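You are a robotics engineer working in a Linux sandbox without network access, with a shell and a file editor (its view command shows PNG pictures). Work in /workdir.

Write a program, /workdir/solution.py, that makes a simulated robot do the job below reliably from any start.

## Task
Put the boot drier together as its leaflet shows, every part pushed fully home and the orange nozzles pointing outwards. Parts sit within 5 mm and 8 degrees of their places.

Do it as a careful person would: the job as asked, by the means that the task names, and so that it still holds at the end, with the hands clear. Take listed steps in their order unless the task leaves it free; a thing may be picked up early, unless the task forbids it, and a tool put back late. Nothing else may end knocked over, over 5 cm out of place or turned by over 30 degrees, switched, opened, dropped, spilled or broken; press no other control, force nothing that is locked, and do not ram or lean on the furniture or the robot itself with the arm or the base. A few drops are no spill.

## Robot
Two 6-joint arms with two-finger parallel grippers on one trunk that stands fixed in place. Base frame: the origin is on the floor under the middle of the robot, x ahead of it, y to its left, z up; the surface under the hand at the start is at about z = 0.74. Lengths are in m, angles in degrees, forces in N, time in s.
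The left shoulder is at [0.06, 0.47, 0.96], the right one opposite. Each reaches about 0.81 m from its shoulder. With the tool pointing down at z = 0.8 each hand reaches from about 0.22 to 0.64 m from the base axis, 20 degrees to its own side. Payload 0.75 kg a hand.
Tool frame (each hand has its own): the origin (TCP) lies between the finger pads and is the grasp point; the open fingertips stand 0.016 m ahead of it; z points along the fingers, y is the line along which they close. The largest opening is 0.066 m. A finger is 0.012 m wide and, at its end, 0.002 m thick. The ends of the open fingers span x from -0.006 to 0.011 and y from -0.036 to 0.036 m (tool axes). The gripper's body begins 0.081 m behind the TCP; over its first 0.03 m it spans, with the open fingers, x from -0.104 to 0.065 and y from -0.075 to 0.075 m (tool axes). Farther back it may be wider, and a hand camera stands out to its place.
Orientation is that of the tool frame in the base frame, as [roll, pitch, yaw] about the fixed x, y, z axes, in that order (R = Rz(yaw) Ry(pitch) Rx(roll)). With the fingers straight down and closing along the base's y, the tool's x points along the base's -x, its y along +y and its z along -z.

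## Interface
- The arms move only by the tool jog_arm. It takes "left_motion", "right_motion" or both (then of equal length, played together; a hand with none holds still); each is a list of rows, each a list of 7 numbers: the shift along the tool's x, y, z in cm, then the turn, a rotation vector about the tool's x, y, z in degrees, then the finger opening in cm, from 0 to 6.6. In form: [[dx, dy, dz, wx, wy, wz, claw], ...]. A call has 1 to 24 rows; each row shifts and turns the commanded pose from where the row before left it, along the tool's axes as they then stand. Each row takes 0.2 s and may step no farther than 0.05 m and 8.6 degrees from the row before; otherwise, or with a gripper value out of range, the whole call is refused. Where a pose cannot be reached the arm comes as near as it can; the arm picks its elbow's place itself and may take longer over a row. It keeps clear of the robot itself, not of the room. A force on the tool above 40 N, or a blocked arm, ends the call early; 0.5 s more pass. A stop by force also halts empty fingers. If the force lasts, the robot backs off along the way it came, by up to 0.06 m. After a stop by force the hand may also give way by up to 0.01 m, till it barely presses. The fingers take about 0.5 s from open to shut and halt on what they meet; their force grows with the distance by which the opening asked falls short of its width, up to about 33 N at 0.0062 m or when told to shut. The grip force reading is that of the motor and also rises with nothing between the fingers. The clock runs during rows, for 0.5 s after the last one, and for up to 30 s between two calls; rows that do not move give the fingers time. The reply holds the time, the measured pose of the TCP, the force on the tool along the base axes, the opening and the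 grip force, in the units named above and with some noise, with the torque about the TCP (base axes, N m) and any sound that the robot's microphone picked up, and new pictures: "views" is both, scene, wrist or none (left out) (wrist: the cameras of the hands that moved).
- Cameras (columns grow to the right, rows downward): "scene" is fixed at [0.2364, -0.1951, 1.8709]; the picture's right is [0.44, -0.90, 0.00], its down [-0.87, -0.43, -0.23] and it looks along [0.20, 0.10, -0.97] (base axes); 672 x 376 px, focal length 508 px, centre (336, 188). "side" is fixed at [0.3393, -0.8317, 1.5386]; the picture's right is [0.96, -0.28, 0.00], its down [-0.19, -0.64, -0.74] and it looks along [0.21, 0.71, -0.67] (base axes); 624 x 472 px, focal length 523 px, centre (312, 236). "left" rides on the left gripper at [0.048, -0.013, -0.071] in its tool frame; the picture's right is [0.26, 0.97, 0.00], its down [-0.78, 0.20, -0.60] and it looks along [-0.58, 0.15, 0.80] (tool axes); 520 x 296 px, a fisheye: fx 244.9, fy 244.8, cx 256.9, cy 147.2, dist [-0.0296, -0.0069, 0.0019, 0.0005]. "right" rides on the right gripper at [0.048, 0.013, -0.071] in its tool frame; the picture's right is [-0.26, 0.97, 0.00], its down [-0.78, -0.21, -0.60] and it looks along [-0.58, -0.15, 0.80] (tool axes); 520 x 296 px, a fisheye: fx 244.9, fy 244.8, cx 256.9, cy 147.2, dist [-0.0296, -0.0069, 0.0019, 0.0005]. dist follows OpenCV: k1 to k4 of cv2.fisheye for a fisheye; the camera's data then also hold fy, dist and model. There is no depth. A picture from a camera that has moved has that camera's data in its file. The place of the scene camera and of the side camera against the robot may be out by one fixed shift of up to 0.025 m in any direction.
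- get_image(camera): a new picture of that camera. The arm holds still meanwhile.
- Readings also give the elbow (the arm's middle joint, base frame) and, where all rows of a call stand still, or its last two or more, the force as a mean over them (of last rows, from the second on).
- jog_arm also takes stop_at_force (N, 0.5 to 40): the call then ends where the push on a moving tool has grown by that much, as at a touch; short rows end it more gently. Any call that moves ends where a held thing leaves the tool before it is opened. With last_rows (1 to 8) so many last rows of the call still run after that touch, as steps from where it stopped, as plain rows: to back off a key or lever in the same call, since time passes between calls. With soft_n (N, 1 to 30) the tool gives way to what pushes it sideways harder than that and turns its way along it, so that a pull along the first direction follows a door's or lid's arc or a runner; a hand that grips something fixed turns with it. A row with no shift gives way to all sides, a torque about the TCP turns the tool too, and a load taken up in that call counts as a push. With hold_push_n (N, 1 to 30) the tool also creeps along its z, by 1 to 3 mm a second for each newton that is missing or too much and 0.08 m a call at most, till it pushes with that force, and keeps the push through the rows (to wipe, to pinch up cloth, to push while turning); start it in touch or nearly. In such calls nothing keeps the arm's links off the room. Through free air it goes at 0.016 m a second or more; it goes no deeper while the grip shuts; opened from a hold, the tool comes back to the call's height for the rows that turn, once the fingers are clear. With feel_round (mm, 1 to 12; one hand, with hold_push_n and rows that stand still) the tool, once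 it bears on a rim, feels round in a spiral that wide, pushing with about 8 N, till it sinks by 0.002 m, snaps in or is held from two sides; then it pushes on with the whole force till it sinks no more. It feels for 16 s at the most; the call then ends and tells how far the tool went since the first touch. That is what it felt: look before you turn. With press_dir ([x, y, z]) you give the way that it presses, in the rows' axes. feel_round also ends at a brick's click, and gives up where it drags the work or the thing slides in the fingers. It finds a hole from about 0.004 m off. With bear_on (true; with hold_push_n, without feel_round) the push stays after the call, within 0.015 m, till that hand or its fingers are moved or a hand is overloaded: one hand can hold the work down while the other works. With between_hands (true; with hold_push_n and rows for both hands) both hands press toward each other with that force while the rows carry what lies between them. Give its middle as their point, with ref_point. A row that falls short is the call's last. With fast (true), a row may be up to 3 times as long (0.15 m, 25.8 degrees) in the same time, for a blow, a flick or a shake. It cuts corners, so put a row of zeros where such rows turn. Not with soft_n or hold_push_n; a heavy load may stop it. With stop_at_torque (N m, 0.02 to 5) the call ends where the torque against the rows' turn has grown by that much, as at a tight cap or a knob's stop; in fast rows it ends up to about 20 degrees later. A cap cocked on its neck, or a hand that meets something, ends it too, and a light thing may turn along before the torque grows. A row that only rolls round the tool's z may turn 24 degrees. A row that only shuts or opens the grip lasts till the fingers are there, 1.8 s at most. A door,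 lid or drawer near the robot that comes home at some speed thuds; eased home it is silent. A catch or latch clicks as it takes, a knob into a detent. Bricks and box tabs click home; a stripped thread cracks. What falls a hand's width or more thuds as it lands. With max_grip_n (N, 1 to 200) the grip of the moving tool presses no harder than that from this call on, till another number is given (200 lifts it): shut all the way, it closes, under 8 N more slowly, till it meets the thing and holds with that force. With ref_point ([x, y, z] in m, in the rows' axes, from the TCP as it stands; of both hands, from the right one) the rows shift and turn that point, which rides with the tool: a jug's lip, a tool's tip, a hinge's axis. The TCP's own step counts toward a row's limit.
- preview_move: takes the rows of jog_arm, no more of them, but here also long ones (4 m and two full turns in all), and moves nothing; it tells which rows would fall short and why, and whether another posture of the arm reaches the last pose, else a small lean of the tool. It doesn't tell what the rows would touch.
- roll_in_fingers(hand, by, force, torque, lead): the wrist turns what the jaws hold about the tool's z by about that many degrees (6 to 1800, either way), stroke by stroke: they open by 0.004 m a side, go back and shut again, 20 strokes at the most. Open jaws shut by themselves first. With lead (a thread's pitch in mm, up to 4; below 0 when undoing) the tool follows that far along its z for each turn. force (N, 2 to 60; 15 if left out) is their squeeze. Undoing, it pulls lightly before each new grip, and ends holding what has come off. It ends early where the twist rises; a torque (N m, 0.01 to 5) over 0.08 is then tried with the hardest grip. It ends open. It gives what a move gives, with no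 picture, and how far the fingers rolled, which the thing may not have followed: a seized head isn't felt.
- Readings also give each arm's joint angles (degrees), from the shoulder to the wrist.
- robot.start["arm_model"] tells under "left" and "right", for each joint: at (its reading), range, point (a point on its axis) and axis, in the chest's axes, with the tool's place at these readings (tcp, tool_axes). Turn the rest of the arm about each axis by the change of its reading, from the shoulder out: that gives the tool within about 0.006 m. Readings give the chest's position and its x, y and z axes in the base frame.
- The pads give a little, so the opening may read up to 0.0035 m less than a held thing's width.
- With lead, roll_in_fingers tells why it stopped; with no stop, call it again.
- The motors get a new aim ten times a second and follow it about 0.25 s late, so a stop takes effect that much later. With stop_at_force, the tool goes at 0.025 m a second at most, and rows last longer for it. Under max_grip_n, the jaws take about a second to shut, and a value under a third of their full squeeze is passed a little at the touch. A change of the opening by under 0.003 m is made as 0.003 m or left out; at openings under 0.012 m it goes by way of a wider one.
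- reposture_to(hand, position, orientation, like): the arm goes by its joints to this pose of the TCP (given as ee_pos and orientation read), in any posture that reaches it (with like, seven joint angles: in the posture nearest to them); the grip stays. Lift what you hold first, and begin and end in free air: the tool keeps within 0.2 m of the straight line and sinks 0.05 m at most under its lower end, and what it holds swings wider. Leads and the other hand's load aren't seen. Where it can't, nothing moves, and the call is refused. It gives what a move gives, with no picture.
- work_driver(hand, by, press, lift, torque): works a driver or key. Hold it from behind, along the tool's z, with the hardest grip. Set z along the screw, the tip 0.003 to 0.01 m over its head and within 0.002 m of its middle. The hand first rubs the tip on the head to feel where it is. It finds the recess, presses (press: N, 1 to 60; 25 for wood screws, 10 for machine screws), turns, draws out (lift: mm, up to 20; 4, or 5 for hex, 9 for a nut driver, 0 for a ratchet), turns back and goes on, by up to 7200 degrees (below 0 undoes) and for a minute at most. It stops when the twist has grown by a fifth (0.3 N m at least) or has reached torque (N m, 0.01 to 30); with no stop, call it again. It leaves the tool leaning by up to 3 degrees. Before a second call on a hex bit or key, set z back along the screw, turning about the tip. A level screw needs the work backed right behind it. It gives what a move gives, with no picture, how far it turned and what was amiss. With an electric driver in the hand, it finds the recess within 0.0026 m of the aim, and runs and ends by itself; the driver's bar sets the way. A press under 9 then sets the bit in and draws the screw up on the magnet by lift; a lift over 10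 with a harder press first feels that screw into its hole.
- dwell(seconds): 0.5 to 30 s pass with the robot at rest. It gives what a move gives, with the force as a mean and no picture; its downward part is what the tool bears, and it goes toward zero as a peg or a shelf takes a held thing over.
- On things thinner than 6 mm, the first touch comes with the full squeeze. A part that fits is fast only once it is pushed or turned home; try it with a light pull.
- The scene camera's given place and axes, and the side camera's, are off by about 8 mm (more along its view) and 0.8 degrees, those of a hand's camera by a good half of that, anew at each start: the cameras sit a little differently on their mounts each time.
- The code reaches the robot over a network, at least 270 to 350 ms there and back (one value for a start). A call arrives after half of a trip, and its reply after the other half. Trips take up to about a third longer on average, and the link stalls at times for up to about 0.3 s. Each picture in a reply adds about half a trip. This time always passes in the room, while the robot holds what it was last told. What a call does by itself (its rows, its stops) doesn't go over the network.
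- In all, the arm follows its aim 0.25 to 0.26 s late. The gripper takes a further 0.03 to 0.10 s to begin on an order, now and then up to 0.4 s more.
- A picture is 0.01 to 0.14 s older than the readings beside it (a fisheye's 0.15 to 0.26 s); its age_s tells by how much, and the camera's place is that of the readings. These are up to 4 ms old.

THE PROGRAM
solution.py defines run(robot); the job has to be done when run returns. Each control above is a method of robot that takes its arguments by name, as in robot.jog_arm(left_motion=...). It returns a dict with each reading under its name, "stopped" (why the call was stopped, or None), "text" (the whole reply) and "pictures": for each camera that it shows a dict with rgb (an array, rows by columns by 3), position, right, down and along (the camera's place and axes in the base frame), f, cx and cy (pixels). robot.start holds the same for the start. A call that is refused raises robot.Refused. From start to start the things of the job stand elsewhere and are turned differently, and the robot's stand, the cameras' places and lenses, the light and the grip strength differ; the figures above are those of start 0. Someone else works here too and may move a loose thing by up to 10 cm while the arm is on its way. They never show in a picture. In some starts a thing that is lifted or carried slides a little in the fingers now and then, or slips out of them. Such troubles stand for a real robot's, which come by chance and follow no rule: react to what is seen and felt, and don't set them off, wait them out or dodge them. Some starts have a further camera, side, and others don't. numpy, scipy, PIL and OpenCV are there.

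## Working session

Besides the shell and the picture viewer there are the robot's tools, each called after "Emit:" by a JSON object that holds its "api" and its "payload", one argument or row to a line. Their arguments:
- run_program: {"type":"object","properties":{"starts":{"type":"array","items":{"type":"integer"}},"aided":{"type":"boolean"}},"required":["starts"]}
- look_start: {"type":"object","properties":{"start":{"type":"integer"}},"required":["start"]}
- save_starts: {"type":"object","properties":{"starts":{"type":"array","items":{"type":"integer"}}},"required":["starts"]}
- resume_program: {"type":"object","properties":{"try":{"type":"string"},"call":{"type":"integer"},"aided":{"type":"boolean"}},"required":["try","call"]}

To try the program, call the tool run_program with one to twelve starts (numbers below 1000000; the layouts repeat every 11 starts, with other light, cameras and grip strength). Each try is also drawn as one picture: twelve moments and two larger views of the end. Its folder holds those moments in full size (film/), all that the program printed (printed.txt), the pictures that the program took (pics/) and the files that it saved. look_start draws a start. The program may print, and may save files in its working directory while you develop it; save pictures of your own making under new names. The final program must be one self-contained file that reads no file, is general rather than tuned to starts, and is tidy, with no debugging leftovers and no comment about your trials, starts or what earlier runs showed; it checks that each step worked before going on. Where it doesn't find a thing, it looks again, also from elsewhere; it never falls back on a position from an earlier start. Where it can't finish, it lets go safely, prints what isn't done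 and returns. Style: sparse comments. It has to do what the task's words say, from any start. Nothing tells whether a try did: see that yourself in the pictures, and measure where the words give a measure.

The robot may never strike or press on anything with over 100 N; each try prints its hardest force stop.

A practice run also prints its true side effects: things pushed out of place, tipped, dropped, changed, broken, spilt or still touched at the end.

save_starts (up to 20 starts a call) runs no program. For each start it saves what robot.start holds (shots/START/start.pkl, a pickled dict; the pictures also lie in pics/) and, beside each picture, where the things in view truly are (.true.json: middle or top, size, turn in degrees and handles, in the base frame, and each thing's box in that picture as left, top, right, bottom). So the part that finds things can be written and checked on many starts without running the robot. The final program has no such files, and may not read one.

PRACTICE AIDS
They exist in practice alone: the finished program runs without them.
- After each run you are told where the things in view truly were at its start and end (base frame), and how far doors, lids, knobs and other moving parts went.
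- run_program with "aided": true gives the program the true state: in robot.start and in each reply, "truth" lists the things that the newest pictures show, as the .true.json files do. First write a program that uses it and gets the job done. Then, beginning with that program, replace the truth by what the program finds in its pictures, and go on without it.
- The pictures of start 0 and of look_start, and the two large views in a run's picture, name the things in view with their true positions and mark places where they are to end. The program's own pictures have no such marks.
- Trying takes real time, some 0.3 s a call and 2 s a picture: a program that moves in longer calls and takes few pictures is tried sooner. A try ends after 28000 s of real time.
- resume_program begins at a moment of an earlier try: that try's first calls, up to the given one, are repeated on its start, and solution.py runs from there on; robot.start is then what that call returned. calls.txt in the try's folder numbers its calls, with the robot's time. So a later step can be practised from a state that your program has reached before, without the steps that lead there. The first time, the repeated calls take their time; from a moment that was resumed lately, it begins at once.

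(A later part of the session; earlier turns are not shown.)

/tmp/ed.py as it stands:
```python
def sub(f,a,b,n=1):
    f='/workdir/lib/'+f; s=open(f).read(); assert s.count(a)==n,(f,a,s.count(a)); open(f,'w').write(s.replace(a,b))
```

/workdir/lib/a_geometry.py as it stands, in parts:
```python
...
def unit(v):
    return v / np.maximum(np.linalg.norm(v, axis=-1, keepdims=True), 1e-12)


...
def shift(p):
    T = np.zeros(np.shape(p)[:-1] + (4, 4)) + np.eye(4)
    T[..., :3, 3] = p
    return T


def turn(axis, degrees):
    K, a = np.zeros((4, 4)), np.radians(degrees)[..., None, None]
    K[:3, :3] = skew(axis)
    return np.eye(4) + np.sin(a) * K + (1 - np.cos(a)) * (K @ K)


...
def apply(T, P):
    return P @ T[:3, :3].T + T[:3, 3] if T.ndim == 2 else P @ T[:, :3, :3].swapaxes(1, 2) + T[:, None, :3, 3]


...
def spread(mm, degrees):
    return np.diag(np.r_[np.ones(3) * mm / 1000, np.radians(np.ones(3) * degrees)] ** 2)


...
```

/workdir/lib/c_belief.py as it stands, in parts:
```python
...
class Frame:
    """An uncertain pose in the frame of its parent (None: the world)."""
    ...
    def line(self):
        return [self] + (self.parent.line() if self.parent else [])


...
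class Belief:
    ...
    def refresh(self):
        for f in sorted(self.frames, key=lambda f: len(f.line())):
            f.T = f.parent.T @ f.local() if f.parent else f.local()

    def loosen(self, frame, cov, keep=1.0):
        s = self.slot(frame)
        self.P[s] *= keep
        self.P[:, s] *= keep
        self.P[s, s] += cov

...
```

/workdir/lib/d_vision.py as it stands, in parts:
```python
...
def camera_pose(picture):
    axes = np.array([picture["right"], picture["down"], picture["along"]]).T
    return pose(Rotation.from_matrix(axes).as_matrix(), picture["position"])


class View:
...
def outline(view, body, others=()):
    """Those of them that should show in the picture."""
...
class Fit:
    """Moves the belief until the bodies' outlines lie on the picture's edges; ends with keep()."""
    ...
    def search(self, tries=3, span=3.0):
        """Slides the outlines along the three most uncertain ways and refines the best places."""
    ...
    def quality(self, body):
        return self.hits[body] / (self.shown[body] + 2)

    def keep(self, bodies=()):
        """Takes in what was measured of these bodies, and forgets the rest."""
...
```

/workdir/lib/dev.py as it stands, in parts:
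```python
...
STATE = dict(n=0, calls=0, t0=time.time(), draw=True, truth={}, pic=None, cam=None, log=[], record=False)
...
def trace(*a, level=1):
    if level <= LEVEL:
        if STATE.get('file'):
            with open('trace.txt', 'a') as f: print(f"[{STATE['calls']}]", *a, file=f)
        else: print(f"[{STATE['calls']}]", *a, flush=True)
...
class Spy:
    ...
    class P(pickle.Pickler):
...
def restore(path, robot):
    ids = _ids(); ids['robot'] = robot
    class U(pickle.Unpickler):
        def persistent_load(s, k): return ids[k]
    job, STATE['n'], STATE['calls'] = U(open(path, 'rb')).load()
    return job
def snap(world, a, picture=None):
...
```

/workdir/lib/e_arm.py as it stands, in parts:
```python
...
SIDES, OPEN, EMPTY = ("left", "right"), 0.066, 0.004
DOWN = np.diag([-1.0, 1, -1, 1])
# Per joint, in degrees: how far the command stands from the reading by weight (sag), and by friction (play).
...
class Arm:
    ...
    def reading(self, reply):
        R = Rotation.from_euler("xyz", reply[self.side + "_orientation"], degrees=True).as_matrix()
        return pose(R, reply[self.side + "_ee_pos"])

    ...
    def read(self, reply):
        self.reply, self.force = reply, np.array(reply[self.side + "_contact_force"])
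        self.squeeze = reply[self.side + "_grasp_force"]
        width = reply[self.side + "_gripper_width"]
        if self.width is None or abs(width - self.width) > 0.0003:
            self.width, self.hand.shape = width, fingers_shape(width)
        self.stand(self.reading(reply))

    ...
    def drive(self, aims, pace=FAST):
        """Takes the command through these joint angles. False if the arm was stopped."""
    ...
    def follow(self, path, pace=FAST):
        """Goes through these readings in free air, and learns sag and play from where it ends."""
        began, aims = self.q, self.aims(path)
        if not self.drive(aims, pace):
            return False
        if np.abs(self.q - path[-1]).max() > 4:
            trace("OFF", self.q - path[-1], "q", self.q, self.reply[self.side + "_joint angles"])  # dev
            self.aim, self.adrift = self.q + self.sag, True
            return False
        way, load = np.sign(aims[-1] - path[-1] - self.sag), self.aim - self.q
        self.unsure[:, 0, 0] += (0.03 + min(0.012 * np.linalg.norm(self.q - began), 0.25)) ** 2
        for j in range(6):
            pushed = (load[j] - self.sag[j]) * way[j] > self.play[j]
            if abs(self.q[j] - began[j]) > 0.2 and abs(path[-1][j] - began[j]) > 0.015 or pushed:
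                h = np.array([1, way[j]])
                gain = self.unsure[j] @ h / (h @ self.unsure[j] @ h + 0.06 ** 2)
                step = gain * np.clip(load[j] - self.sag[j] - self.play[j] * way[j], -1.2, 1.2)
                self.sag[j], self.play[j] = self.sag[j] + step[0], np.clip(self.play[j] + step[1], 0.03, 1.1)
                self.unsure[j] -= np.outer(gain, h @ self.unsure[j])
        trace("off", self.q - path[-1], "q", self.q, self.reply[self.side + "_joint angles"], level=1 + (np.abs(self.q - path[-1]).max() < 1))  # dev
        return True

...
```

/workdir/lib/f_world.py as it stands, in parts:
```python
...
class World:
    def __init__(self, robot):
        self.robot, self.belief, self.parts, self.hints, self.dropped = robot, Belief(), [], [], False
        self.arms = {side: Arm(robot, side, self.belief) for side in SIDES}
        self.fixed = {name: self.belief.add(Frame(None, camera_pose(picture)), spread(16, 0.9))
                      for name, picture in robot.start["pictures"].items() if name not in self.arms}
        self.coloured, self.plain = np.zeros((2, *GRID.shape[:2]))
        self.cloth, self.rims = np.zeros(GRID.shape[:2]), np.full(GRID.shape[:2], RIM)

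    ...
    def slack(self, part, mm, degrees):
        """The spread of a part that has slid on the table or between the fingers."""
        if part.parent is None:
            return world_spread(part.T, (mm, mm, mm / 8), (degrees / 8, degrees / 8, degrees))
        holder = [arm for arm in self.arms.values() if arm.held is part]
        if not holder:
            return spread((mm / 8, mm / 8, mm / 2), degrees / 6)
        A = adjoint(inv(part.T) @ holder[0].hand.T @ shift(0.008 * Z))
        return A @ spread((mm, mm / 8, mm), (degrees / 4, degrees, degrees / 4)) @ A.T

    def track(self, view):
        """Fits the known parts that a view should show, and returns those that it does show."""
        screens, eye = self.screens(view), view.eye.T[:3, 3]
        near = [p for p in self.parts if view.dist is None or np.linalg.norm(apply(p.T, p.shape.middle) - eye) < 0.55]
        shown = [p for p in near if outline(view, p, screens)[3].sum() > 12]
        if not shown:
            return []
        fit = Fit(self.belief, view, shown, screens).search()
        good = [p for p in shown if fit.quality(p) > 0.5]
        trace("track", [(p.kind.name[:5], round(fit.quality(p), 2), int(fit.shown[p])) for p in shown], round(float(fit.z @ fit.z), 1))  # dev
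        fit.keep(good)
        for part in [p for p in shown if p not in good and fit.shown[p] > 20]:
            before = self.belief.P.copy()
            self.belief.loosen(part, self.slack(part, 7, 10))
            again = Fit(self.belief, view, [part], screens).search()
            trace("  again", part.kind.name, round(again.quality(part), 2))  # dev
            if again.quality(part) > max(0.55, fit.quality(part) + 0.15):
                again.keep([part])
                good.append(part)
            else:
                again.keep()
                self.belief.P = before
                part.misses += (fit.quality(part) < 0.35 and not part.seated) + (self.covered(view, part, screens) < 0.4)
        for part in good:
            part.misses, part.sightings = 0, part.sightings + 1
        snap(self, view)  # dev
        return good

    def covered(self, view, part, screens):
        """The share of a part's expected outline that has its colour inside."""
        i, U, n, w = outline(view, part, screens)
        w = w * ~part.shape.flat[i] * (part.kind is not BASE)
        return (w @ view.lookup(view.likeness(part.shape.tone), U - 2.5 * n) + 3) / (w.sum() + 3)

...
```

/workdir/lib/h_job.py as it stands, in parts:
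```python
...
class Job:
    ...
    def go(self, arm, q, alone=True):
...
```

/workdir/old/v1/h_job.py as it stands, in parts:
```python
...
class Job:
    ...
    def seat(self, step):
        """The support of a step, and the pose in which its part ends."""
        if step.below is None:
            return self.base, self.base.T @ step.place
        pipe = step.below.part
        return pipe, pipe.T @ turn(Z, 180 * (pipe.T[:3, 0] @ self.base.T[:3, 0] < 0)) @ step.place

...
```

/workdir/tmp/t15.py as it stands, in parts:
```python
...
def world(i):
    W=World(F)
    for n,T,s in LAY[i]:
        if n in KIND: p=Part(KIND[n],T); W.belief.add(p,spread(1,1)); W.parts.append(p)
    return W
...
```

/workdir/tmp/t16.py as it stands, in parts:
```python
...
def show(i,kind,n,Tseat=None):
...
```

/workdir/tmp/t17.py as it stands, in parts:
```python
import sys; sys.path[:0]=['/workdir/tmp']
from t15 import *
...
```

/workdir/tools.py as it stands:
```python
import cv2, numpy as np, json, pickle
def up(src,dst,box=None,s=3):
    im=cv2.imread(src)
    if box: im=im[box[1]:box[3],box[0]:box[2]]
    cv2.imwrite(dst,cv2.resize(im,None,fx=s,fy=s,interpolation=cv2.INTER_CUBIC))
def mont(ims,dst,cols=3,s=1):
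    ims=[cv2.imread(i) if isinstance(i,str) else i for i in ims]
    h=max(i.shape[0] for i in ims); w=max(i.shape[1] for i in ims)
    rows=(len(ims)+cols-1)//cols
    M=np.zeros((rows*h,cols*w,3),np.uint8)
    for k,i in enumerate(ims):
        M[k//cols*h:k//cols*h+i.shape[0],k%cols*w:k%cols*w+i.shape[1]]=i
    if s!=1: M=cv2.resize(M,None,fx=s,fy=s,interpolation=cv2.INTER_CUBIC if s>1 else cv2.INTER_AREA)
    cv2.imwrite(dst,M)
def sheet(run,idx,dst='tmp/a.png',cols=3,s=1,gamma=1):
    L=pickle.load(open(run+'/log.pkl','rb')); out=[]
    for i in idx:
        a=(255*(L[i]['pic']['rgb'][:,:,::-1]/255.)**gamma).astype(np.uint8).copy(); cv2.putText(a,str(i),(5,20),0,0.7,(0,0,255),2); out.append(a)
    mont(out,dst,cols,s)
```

```bash
cd /workdir; cat > tmp/fil.py <<'E'
import sys,glob,re
name=sys.argv[1]
for d in sorted(sum([glob.glob(f'/workdir/runs/{r}_start*') for r in sys.argv[2:]],[])):
    on=False
    try: L=open(d+'/trace.txt').read().split('\n')
    except Exception: continue
    for l in L:
        if 'DELIVER' in l: on=name in l; on and print('==',d.split('/')[-1])
        if on and re.search('plunge|sink|blocked|SEATED',l): print(re.sub(' +',' ',l)[:150])
        if 'SEATED' in l: on=False
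E
python tmp/fil.py filter 019 020 021 | head -120
```

```text
== 020_start22
[141] plunge 0 [0. 0.] [ 0.2 -0.3 37.4 -9.9 21.2 -4.5] doubt [ 0.5 0.9 0.6 13.6 5.5 7.4]
[142] sink 27.0 0 [ 0.7 0.7 28.2 -3. 1.8 4.5] [0.1 4.4 6.1] 0.0107
[143] sink 20.2 4 [ 0.5 -0.3 23.6 -6.4 -1.5 3.7] [-1.6 -2.5 12.7] 0.0107
[144] sink 15.6 4 [ 0.9 -0.3 21.6 -4.7 -1.5 3.7] [-2.7 -2.6 14.9] 0.0107
[145] sink 13.6 16 [-0.6 0.3 6.7 5.3 8.6 -0.2] [ 1.7 0.8 11.8] 0.0107
[146] sink 0.0 16 [-0.7 0. -2.5 5.3 -1.1 1.4] [ 1.9 4.3 17.7] 0.0107
[147] sink -2.5 16 [-0.6 -0.2 -2.7 1.9 0.5 0.7] [ 1.6 2.5 14.4] 0.0107
[148] sink -2.7 28 [-0.6 -0.7 -3. 0.2 -1.1 -2.2] [ 3.7 6.1 23.4] 0.0107
[149] sink -3.0 38 [-0.9 -0.8 -2.9 0.2 0.5 -2.8] [ 0.6 -4.7 28.2] 0.0107
[150] sink -2.9 43 [-0.7 -0.9 -3. 0.2 -1.1 -2.2] [ 2.2 2.1 35.5] 0.0107
[152] sink -3.0 2 [-0.5 -0.1 -3. 3.6 0.5 -0.9] [-1. -2.6 1.9] 0.0107
[156] SEATED filter [-0.2 0.4 -2.6 -1.8 1. -6.5] true [ 0.284 -0.008 0.76 ] y-89.0 t0 est [ 0.29 -0.011 0.757]
== 020_start25
[240] plunge 0 [0. 0.] [ 0.3 0.5 38.8 1.1 -5.8 2. ] doubt [ 0.6 0.8 0.7 18.4 7.7 6. ]
[241] sink 27.0 0 [ 0.7 0.8 28.1 1.4 2.5 -5.6] [5.5 5.2 4.4] 0.0111
[242] sink 20.1 4 [-0.1 1.1 24.1 -0.1 3.7 -1.3] [ -7.9 -11.7 7.9] 0.0111
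[243] sink 16.1 4 [ 0.4 0.6 17.4 -3.2 -0.9 -0.1] [-7.9 -9.1 7.4] 0.0111
[244] sink 9.4 4 [-0.1 0.7 10.8 2.1 6.3 -3.2] [ 7. 7. 10.] 0.0111
[245] sink 2.8 4 [-0.4 0.5 10.1 -1.1 4.7 3.1] [-5.4 -8.7 9.3] 0.0111
[246] sink 2.1 16 [ 0.2 -0.8 -3.1 4.8 -2.5 4.4] [ 3.4 4.3 14. ] 0.0111
[247] sink -3.1 16 [ 0. -0.9 -3.2 4.8 -2.4 4.4] [-5.5 -8.3 14.2] 0.0111
[248] sink -3.2 28 [-0.1 -0.7 -3.2 6.4 0.5 0.6] [-5.6 -8.7 25.4] 0.0111
[249] sink -3.2 35 [-0.3 -0.5 -4.5 4.8 -1. 1.7] [-10.2 -13.9 32.4] 0.0111
[250] sink -4.5 2 [-0.2 -1. -4.7 -0.3 -2.7 4.5] [-1.4 -2.2 2.7] 0.0111
[254] SEATED filter [-0.4 0. -1.8 1.2 -4.8 -1.6] true [ 0.291 -0.016 0.76 ] y88.0 t0 est [ 0.293 -0.013 0.758]
== 021_start22
[142] plunge 0 [0. 0.] [-0.4 -0.2 36.5 5. 2.1 0.1] doubt [ 0.6 1. 0.6 16.6 7.7 8.4]
[143] sink 27.0 0 [ 0.1 0.7 31.5 -5.6 3.1 5.9] [-1.8 -3.2 6.8] 0.0107
[144] sink 27.0 4 [ 0.3 0.6 28.3 0.1 -2.8 -5.4] [-1.6 -3.5 8.8] 0.0107
[145] sink 20.3 4 [ 0.2 0.3 26.5 -3.4 -1.3 -6.2] [-3. -6.5 14.1] 0.0107
[146] sink 18.5 16 [-0.7 0.5 14. 1.4 -1.2 -3.1] [ 0.9 -0.1 12.7] 0.0107
[147] sink 6.0 16 [-1. 0.2 2.7 4.6 2.2 -4.7] [ 1.8 2.9 13.7] 0.0107
[148] sink 0.0 16 [-0.8 0.1 -0.6 6.3 2.3 -6.5] [ 1.3 1.1 16.1] 0.0107
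[149] sink -0.6 16 [-0.6 -0.1 -0.7 -0.5 -1.2 -5.4] [-0.1 -2.9 10.1] 0.0107
[150] sink -0.7 28 [-0.6 -0.4 -0.8 4.8 -4.3 -7.5] [ 1.4 -0.5 19.6] 0.0107
[151] sink -0.8 40 [-1. -1.2 -1.6 4.6 0.6 -9.4] [ 0.8 -1.1 28.6] 0.0107
[152] sink -1.6 44 [-0.9 -1.4 -1.7 4.6 0.6 -9.4] [ 2.8 3.6 33.9] 0.0107
[154] sink -1.7 2 [-0.4 -0.2 -1.6 2.9 -6.1 0. ] [ 2.8 3.1 -5.8] 0.0107
[158] SEATED filter 1 [-0.3 0.1 -1.2 -0.2 -0.3 -1. ] 
== 021_start25
[204] plunge 0 [0. 0.] [ 0.5 -0.4 37.6 -11.4 3.4 0.4] doubt [ 0.7 1.8 0.6 18.9 8.9 9.7]
[205] sink 27.0 0 [-0.2 0.9 28.7 -7.2 2.5 3.2] [-1.7 -2. 6.1] 0.0109
[206] sink 20.7 4 [ 0.6 0.9 22.7 -2.8 -1. -0.4] [-1.5 -4.6 8.1] 0.0109
[207] sink 14.7 4 [ 0.7 0.8 18.4 -2. -3.5 -5.2] [-2.4 -0.9 10.4] 0.0109
[208] sink 10.4 4 [ 0.5 0.6 13. -3.8 0.2 -1.7] [-1.2 0.1 9. ] 0.0109
[209] sink 5.0 4 [ 0.6 0.4 8.6 -5. 0.2 -1.8] [-2.1 -0.2 10.5] 0.0109
[210] sink 0.6 4 [ 0.5 0.6 4.7 -4.5 -1.1 -2.5] [-2.6 -1.3 10.6] 0.0109
[211] sink 0.0 4 [ 0.3 0.6 1.8 -3. 1.7 0.5] [-2. -6.7 8. ] 0.0109
[212] sink 0.0 4 [ 0.2 0.6 1.7 -3. 1.7 0.5] [-2.5 -4.4 5.5] 0.0109
[213] sink 0.0 16 [ 0. -0. -1.4 3.1 -4.4 -2.5] [ 1. 0.8 14.7] 0.0109
[214] sink -1.4 16 [ 0.1 0.1 -1.5 4.2 -0.4 -4. ] [-2.4 -7.1 15.9] 0.0109
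[215] sink -1.5 28 [ 0.1 -0.3 -1.4 2.7 -1.8 -4.7] [ 0.8 4.3 23.5] 0.0109
[216] sink -1.4 34 [ 0.2 -0.2 -1.8 4.9 -5.6 -1.2] [ 2.7 3.8 27.9] 0.0109
[218] sink -1.8 2 [-0. 0.2 -2.3 4. 2.2 -6.1] [ -3.4 -11.2 3.7] 0.0109
[222] SEATED filter 1 [ 0.3 -0. -1.9 0.7 3.2 -1.6] 
== 021_start26
[123] plunge 0 [0. 0.] [ 0.5 -0.1 38.4 1.1 4.9 -9. ] doubt [ 0.6 1.3 0.6 14.1 6.9 8.8]
[124] sink 27.0 0 [ 1. 0.3 30.2 -6. -3.1 1.2] [-1.6 0.7 6.8] 0.0108
[125] sink 27.0 4 [ 0.9 0.5 28.1 -0.6 -2.5 1.8] [-2.1 -4.4 7.2] 0.0108
[126] sink 20.1 4 [ 0.8 0.4 23.1 -1.9 -2.2 0.1] [-2. -2.5 9.6] 0.0108
[127] sink 15.1 4 [ 0.9 0.3 18.1 -3.1 -0.7 -0.9] [-2. -2.2 9.9] 0.0108
[128] sink 10.1 4 [ 0.7 0.5 12.1 -4.4 -0.3 4.5] [-1.8 -1.8 8.6] 0.0108
[129] sink 4.1 4 [ 0.6 0.3 6.5 -2. 2.1 2.2] [-2.8 -8.5 8.5] 0.0108
[130] sink 0.0 4 [ 0.8 0.3 1.8 -4. -4.1 1.1] [-1.3 0.4 9.3] 0.0108
[131] sink 0.0 4 [ 0.5 0.5 0.5 -1.7 0.9 1.8] [-2. -6.4 6.6] 0.0108
[132] sink 0.0 16 [ 0.4 0.4 -1.1 4.9 -2.7 -2.9] [-0.2 0.5 13. ] 0.0108
[133] sink -1.1 28 [ 0.3 -0.1 -1.3 6.1 -7. -6.5] [ 0.4 -0.6 24.5] 0.0108
[134] sink -1.3 36 [ 0.3 -0.2 -1.3 6.3 -5.6 -5.9] [-1.1 -3.1 32.9] 0.0108
[136] sink -1.3 2 [ 0.3 -0.1 -1.5 -1.7 -0.4 1.2] [1.1 3.3 2.3] 0.0108
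[140] SEATED filter 1 [ 0.3 -0. -1.8 0.8 2.7 -3.5] 
== 021_start27
[154] plunge 0 [0. 0.] [-0.6 0.4 38.6 4.2 13.5 -8. ] doubt [ 0.7 0.8 0.8 14.6 9. 6.7]
[155] sink 27.0 0 [ 1.8 -3.5 34.3 -14.5 -6.9 3.2] [ 0.1 2.6 11.3] 0.011
[156] sink 27.0 4 [ 1.7 -3.3 34.2 -12.7 -7. 1.5] [ 0.2 -0.5 12.1] 0.011
[157] sink 27.0 12 [-0.4 11.6 18.8 14.6 12.7 13.2] [-3.4 -1.3 8.2] 0.011
[158] sink 10.8 4 [ 0.5 11.4 16.5 -2.9 5.3 3.8] [-4.3 -1.6 15.6] 0.011
[159] sink 8.5 4 [ 0.7 11.3 16.3 -2.9 5.3 3.8] [-6.4 -3.9 17.7] 0.011
[160] sink 8.3 9 [ 0.9 11.1 15.5 -6.6 0.6 3.8] [-6. -7.1 21.5] 0.011
[161] sink 7.5 12 [ 0.8 11.2 15.1 -4.9 0.5 5.6] [ -8.5 -11.8 22.1] 0.011
[162] sink 15.1 2 [ 0.7 11.6 15.1 0.5 5.1 5.6] [-2.5 -4.8 3.3] 0.011
[166] SEATED filter 0 [ 0. 0. 0. -0. -0. -0.] 
== 021_start27
[967] plunge 0 [0. 0.] [ 1. 0.4 37.7 -15.3 -8.2 -9.7] doubt [ 0.6 0.7 0.7 13.9 8. 5.8]
[968] sink 27.0 0 [-6.4 1.4 35.8 13.8 18.2 7.8] [ 1.6 3.7 11.5] 0.011
[969] sink 27.0 4 [-6.5 1.4 35.8 12.2 19.9 6.7] [-0.3 3.5 12. ] 0.011
[970] sink 27.0 12 [-5.8 1.7 35.7 10.5 19.9 5. ] [-2.6 -3.8 18.9] 0.011
[971] sink 27.0 20 [-4.9 1.5 35.6 8.5 16.8 2. ] [-2.3 -3.9 24.2] 0.011
[972] blocked [-5.4 1.6 35.3 9.5 24.6 5.2] 
[984] plunge 1 [0. 0.] [ 0.5 -0.3 38.4 -6.2 10.8 9.7] doubt [ 0.6 0.8 0.7 13.3 7.4 5.6]
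[985] sink 27.0 0 [-1.5 -0.5 34.6 9.2 10. 6.3] [-2.6 -7.6 4.1] 0.011
[986] sink 27.0 4 [-0.3 -0.3 32.8 2. 7.1 -1.9] [-1.9 -3.7 6.8] 0.011
[987] sink 27.0 12 [ 0.8 -0.4 26.9 -1.9 -0.8 -1.5] [0.9 0.4 6.9] 0.011
[988] sink 18.9 4 [ 0.3 0.1 24.5 8.7 5.2 -2.5] [0.9 2.4 7.4] 0.011
[989] sink 16.5 4 [-0.1 -0.1 22.5 1.7 2.3 -0.2] [-1.8 -3.3 7.4] 0.011
[990] sink 14.5 4 [-0.1 0.3 20.5 5.2 5.4 -2.4] [-1.2 -4. 5.6] 0.011
[991] sink 12.5 16 [ 1.2 -0.4 10. -3.9 -2.2 -2. ] [-1.1 -2. 8.1] 0.011
[992] sink 2.0 16 [ 1. -0.7 0.4 -5.5 2.8 -1.8] [3.8 5.2 9.5] 0.011
[993] sink 0.0 16 [ 1.2 -0.6 -0.9 -5.7 -0.5 -1.3] [1.8 1.2 8.9] 0.011
[994] sink -0.9 28 [ 1.2 -0.5 -1.4 1.2 -0.8 -3.1] [ 1.2 3.1 15.5] 0.011
[995] sink -1.4 36 [ 1.4 -0.7 -1.9 -0.4 2.5 -0. ] [ 3.2 6.8 24.3] 0.011
[997] sink -1.9 2 [ 1.4 -1.2 -2. -2.2 1. 1.1] [ 1.1 -0.2 -3.2] 0.011
[1001] SEATED filter 1 [ 0.4 -0.3 -2.1 1.1 3.7 -2.2] 
```

```bash
cd /workdir; ls runs/021_start27/pics | head -6; python - <<'E'
import pickle,numpy as np,re,glob
np.set_printoptions(precision=1,suppress=True,linewidth=200)
for d in sorted(glob.glob('runs/021_start*')):
    L=pickle.load(open(d+'/loads.pkl','rb'))
    T=open(d+'/trace.txt').read().split('\n')
    hov=set(); a=None
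    for l in T:
        m=re.match(r'\[(\d+)\] +(\S+)',l)
        if not m: continue
        n=int(m.group(1))
        if m.group(2) in('DELIVER','blocked'): a=n+2*(m.group(2)=='blocked')
        if m.group(2) in('plunge','TROUBLE') and a: hov|=set(range(a+1,n+1)); a=None
    F=np.array([l[4] for l in L if l[0] in hov]); N=np.array([l[0] for l in L if l[0] in hov])
    print(d,len(F),'fz pct',np.percentile(F[:,2],[0,1,10,50,90,99,100]),'h',np.percentile(np.linalg.norm(F[:,:2],axis=1),[50,90,100]),[(n,round(f)) for n,f in zip(N,F[:,2]) if f>8])
E
```

```text
000_left.json
000_left.png
000_right.json
000_right.png
000_scene.json
000_scene.png
runs/021_start22 138 fz pct [-5.2 -5.  -2.8 -0.2  2.4  3.9  4.4] h [ 5.6 13.2 18.9] []
runs/021_start25 97 fz pct [-3.7 -3.6 -2.7 -0.5  2.5  3.6  3.7] h [ 6.6 12.  18.6] []
runs/021_start26 104 fz pct [-6.1 -5.  -2.4  0.9  2.6  3.9  4.3] h [ 5.8 14.  18.8] []
runs/021_start27 125 fz pct [-4.9 -4.6 -2.8  0.7  3.1 30.5 31.1] h [ 6.9 13.1 17.3] [(np.int64(219), 11), (np.int64(220), 19), (np.int64(221), 22), (np.int64(223), 21), (np.int64(224), 24), (np.int64(225), 29), (np.int64(227), 31), (np.int64(228), 31)]
```

```bash
cd /workdir; ls runs/021_start27/pics | grep png | sed -n '5,60p' | tr '\n' ' '; python - <<'E'
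import pickle,numpy as np,re,glob
np.set_printoptions(precision=1,suppress=True,linewidth=200)
for d in sorted(glob.glob('runs/02[01]_start*')):
    L=pickle.load(open(d+'/loads.pkl','rb'))
    T=open(d+'/trace.txt').read().split('\n')
    ex=set()
    for l in T:
        m=re.match(r'\[(\d+)\] +(\S+)',l)
        if not m: continue
        n=int(m.group(1))
        if m.group(2)=='sink': ex|={n,n-1}
        if m.group(2)=='hauled': ex|={n-1,n-2}
    F=np.array([l[4] for l in L if l[0] not in ex]); N=np.array([l[0] for l in L if l[0] not in ex])
    print(d,len(F),'fz pct',np.percentile(F[:,2],[0,1,10,50,90,99,100]),'h',np.percentile(np.linalg.norm(F[:,:2],axis=1),[50,90,100]),[(int(n),round(f)) for n,f in zip(N,F[:,2]) if abs(f)>7.5])
E
```

```text
008_left.png 012_right.png 015_left.png 018_right.png 021_left.png 023_left.png 026_right.png 028_right.png 031_left.png 033_right.png 036_right.png 039_left.png 044_left.png 049_left.png 051_left.png 056_left.png 063_right.png 068_right.png 074_right.png 077_right.png 082_right.png 089_left.png 092_left.png 097_left.png 099_left.png 1001_right.png 1003_right.png 1006_right.png 1008_right.png 1012_right.png 1018_right.png 1021_right.png 1025_right.png 1028_right.png 1040_right.png 1046_right.png 104_left.png 1070_right.png 1074_left.png 1077_left.png 1081_left.png 1084_left.png 1087_left.png 1101_left.png 1103_right.png 1108_right.png 110_right.png 1114_right.png 1119_right.png 1123_right.png 1127_right.png 1131_right.png 1147_right.png 1149_right.png 1153_right.png 1158_right.png runs/020_start22 150 fz pct [-5.4 -5.1 -3.3  0.8  2.9  4.   4.5] h [ 6.1 11.9 17.2] []
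runs/020_start25 199 fz pct [-5.3 -4.9 -3.8  0.4  2.9  4.2  5. ] h [ 5.  12.3 18.5] []
runs/021_start22 269 fz pct [-5.2 -5.1 -3.7 -0.1  2.6  3.4  4.4] h [ 5.8 11.9 18.9] []
runs/021_start25 248 fz pct [-6.1 -5.8 -3.4  0.3  2.9  4.   4.5] h [ 6.9 12.1 18.6] []
runs/021_start26 196 fz pct [-6.6 -5.3 -3.8  0.4  2.8  4.3 17. ] h [ 6.3 13.5 18.8] [(184, 17)]
runs/021_start27 647 fz pct [-6.4 -5.7 -3.9  0.2  3.  15.6 31.1] h [ 7.8 13.4 17.3] [(219, 11), (220, 19), (221, 22), (223, 21), (224, 24), (225, 29), (227, 31), (228, 31)]
```

```bash
cd /workdir; rm -rf old/v2; cp -r lib old/v2; cat tmp/ed.py; python - <<'E'
import sys; sys.path[:0]=['/workdir/tmp']
from ed import sub
s=open('lib/f_world.py').read()
a=s.index('    def track(self, view):'); b=s.index('    def covered(self')
s=s[:a]+'''    def jumps(self, part, wide):
        """Where a part may have got to unnoticed: slid and swung between the pads, or risen and cocked in its seat."""
        if part.parent is None:
            return [part.value] * (not wide)
        if part.seated:
            middle = shift(part.shape.middle)
            return [shift(Z * up) @ part.value @ middle @ turn(X, a) @ inv(middle)
                    for up, a in product((0, 0.01, 0.02), (-12, 0, 12)) if not wide]
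        down = unit(-part.parent.T[2, :3] * [1, 0, 1])
        return [shift(down * slid + PAD) @ turn(Y, a) @ shift(-PAD) @ part.value
                for slid, a in product(np.arange(-1, 4) * 0.008, (-48, -32, 32, 48) if wide else (-16, 0, 16))]

    def refit(self, view, part, screens, wide=False):
        """Fits one part where it is thought to be and where it may have got to, and returns the best fit."""
        belief, tight, best = self.belief, self.belief.P.copy(), None
        belief.loosen(part, self.slack(part, *((7, 10) if part.parent is None else (10, 15) if part.seated else (3, 6))))
        for part.value, belief.P in [(part.value, tight), *product(self.jumps(part, wide), [belief.P])]:
            belief.refresh()
            fit = Fit(belief, view, [part], screens).search(1 if part.parent else 3)
            trace("    try", round(fit.evidence, 1), round(fit.quality(part), 2), int(fit.shown[part]), level=3)  # dev
            if best is None:
                best = (fit.evidence + 6 + 0.06 * fit.shown[part], fit, fit.z, belief.P)
            elif fit.evidence > best[0] and fit.quality(part) > 0.55:
                best = (fit.evidence, fit, fit.z, belief.P)
            fit.go(0 * fit.z)
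        _, fit, z, belief.P = best
        before = part.T  # dev
        fit.go(z)
        fit.keep([part] * bool(fit.quality(part) > 0.5))
        trace("  refit", part.kind.name, round(fit.quality(part), 2), int(fit.shown[part]), "JUMP" * (best[3] is not tight))  # dev
        return fit

    def track(self, view):
        """Fits the known parts that a view should show, and returns those that it does show."""
        screens, eye, fits = self.screens(view), view.eye.T[:3, 3], {}
        near = [p for p in self.parts if np.linalg.norm(apply(p.T, p.shape.middle) - eye) < 0.55]
        shown = [p for p in near if outline(view, p, screens)[3].sum() > 12]
        unsure = [p for p in shown if p.parent and not (p.seated and p.sightings)]
        steady = [p for p in shown if p not in unsure]
        if steady:
            fit = Fit(self.belief, view, steady, screens).search()
            fit.keep([p for p in steady if fit.quality(p) > 0.5])
            fits = dict.fromkeys(steady, fit)
            unsure += [p for p in steady if fit.quality(p) <= 0.5 and fit.shown[p] > 20]
            trace("track", [(p.kind.name[:5], round(fit.quality(p), 2), int(fit.shown[p])) for p in steady], round(float(fit.z @ fit.z), 1))  # dev
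        for part in sorted(unsure, key=lambda p: len(p.line())):
            fits[part] = self.refit(view, part, screens)
            if fits[part].quality(part) <= 0.5 and self.jumps(part, True):
                fits[part] = self.refit(view, part, screens, True)
        for part, fit in fits.items():
            if fit.quality(part) > 0.5:
                part.misses, part.sightings = 0, part.sightings + bool(fit.hits[part] > 20)
            elif fit.shown[part] > 20:
                part.misses += (fit.quality(part) < 0.35 and not part.seated) + (self.covered(view, part, screens) < 0.4)
        snap(self, view)  # dev
        return [part for part, fit in fits.items() if fit.quality(part) > 0.5]

'''+s[b:]
s=s.replace("holder[0].hand.T @ shift(0.008 * Z))","holder[0].hand.T @ shift(PAD))")
s=s.replace("""        self.fixed = {name: self.belief.add(Frame(None, camera_pose(picture)), spread(16, 0.9))
                      for name, picture in robot.start["pictures"].items() if name not in self.arms}
""","""        self.fixed = {name: self.belief.add(Frame(None, camera_pose(picture)), spread(16, 0.9))
                      for name, picture in robot.start["pictures"].items() if name not in self.arms}
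""")
open('lib/f_world.py','w').write(s)
sub('e_arm.py','''DOWN = np.diag([-1.0, 1, -1, 1])''','''DOWN, PAD = np.diag([-1.0, 1, -1, 1]), 0.008 * Z
TOUCH = 8.5  # N upward, more than the joints' friction feigns''')
sub('e_arm.py','''        if not self.drive(aims, pace):
            return False
        if np.abs''','''        if not self.drive(aims, pace) or self.force[2] > TOUCH:
            return False
        if np.abs''')
E
cat > tmp/t30.py <<'E'
"""replay one look offline: RUNDIR CK [..]"""
import os; os.environ['OMP_NUM_THREADS']='1'
import sys,glob,json,time,re; sys.path[:0]=['/workdir/lib','/workdir']
import dev
from h_job import *
def pic(d,n):
    fs=sorted([f for f in glob.glob(d+'/pics/*.png') if '/000_' not in f],key=lambda f:int(os.path.basename(f).split('_')[0]))
    f=fs[n-1]; p=json.load(open(f[:-4]+'.json')); p['rgb']=cv2.imread(f)[:,:,::-1]; return p,f.split('_')[-1][:-4]
if __name__=='__main__':
    d=sys.argv[1]; os.chdir('/workdir/tmp'); d='/workdir/'+d
    for ck in sys.argv[2:]:
        job=dev.restore(f'{d}/ck/{ck}.pkl',None); p,side=pic(d,dev.STATE['n']); arm=job.arms[side]
        if np.linalg.norm(camera_pose(p)[:3,3]-(arm.reading(arm.reply)@arm.mount)[:3,3])>0.002: print(ck,'moved'); continue
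        dev.STATE.update(pic=p,cam=side); t=time.time(); v={q:q.T for q in job.world.parts}
        for q in job.world.parts:
            if q.seated and q is job.world.parts[-1]: pass
        if arm.held: job.belief.loosen(arm.held,job.world.slack(arm.held,0.4,0.7))
        job.world.track(View(p,arm.eye))
        print('  moved',[(q.kind.name,(gap(v[q],q.T)*1000).round()) for q in v if np.abs(gap(v[q],q.T)[:3]).max()>0.002],round(time.time()-t,1),'s')
E
cat runs/021_start27/pics/008_left.json | head -c 400; ls runs/021_start27/ck | sort -n | tr '\n' ' '; python tmp/t30.py runs/021_start27 166 180 206 215
```

```text
def sub(f,a,b,n=1):
    f='/workdir/lib/'+f; s=open(f).read(); assert s.count(a)==n,(f,a,s.count(a)); open(f,'w').write(s.replace(a,b))
{"position": [0.3796, 0.1914, 1.027], "right": [0.4505, 0.884, -0.1248], "down": [0.4311, -0.0931, 0.8975], "along": [0.7817, -0.4582, -0.423], "f": 244.9, "cx": 256.9, "cy": 147.2, "fy": 244.8, "dist": [-0.0296, -0.0069, 0.0019, 0.0005], "model": "fisheye", "age_s": 0.203}27.pkl 43.pkl 63.pkl 81.pkl 87.pkl 100.pkl 118.pkl 137.pkl 146.pkl 154.pkl 166.pkl 169.pkl 180.pkl 194.pkl 206.pkl 215.pkl 230.pkl 236.pkl 246.pkl 340.pkl 428.pkl 516.pkl 604.pkl 692.pkl 783.pkl 877.pkl 938.pkl 950.pkl 967.pkl 984.pkl 1001.pkl 1012.pkl 1021.pkl 1032.pkl 1044.pkl 1064.pkl 1077.pkl 1088.pkl 1096.pkl 1106.pkl 1115.pkl 1132.pkl 1145.pkl 1153.pkl 1160.pkl 1173.pkl 1182.pkl 1196.pkl 1209.pkl 1220.pkl 1237.pkl 1247.pkl [166] track [('base', 0.89, 386)] 0.0
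[166]   refit filter 0.62 52 JUMP
  moved [('filter', array([  0.,  -1.,  21.,  43., -14.,  -5.]))] 0.5 s
[180] track [('long ', 0.88, 16), ('short', 0.89, 135), ('short', 0.87, 98)] 0.2
[180]   refit long pipe 0.71 166 
  moved [] 1.1 s
[206] track [('long ', 0.93, 193), ('filte', 0.07, 27), ('base', 0.96, 369)] 0.1
[206]   refit filter 0.07 27 
  moved [] 0.5 s
[215]   refit long pipe 0.81 193 JUMP
  moved [('long pipe', array([  2.,  -3., -38., -22., -12.,  -4.]))] 0.9 s
```

```bash
cd /workdir; python -c "
import tools
d='tmp/dbg/'
tools.mont([d+f'{k:03d}.jpg' for k in (166,215,206,180)],'tmp/m.png',2,0.8)
import sys; sys.path[:0]=['lib']
import dev,h_job
for c in (206,215,230):
    j=dev.restore(f'runs/021_start27/ck/{c}.pkl',None); print(c,j.arms['left'].width)
"
```

```text
206 0.0623
215 0.0345
230 0.0347
```

View /workdir/tmp/m.png

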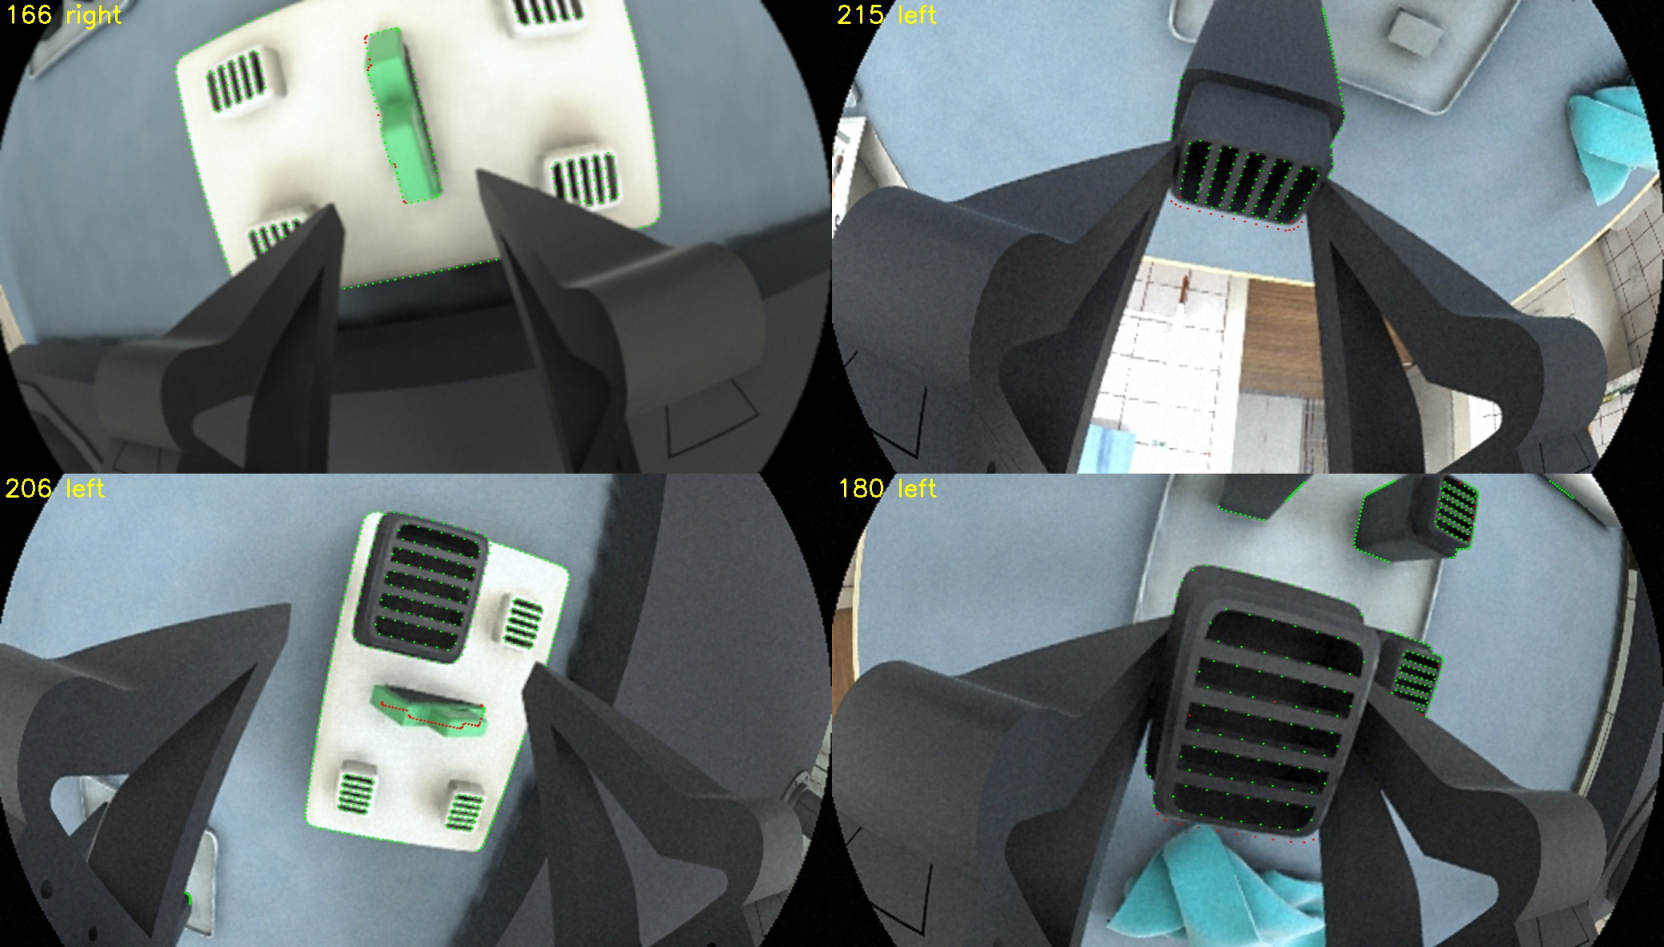

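```bash
cd /workdir; python - <<'E'
import sys; sys.path[:0]=['/workdir/tmp']
from ed import sub
sub('f_world.py','''                    for up, a in product((0, 0.01, 0.02), (-12, 0, 12)) if not wide]''','''                    for up, a in product((0, 0.01, 0.02), (-24, 24) if wide else (-12, 0, 12))]''')
sub('f_world.py','np.arange(-1, 4) * 0.008','np.arange(-1, 6) * 0.008')
sub('f_world.py','''        before = part.T  # dev
''','')
sub('f_world.py','(10, 15) if part.seated','(16, 18) if part.seated')
E
for s in 22 26; do python tmp/t30.py runs/021_start$s $(ls runs/021_start$s/ck | sort -n | sed 's/.pkl//') | grep -E 'refit|moved \[\(' | tr '\n' ';' | cut -c1-1500; echo; done;  python tmp/t30.py runs/021_start27 166 206
```

```text
[133]   refit filter 0.61 77 ;[169]   refit long pipe 0.66 156 ;[232]   refit long pipe 0.75 124 ;[270]   refit nozzle 0.82 87 ;[323]   refit nozzle 0.76 106 ;[347]   refit nozzle 0.76 161 ;[382]   refit short pipe 0.66 169 ;[424]   refit short pipe 0.66 177 ;[472]   refit paddle 0.69 69 ;[517]   refit paddle 0.79 62 ;

[106]   refit filter 0.68 62 ;[153]   refit long pipe 0.71 168 ;[198]   refit long pipe 0.81 124 ;[246]   refit nozzle 0.78 136 ;[283]   refit nozzle 0.69 151 ;[322]   refit short pipe 0.71 168 ;[359]   refit short pipe 0.71 177 ;[393]   refit paddle 0.64 72 ;[427]   refit paddle 0.78 95 ;

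[166] track [('base', 0.89, 386)] 0.0
[166]   refit filter 0.62 53 JUMP
  moved [('filter', array([  1.,  -1.,  22.,  42., -17.,  -4.]))] 0.4 s
[206] track [('long ', 0.93, 193), ('filte', 0.07, 27), ('base', 0.96, 369)] 0.1
[206]   refit filter 0.07 27 
[206]   refit filter 0.79 40 JUMP
  moved [('filter', array([   2.,  -11.,   20., -480.,  -24.,    6.]))] 0.6 s
```

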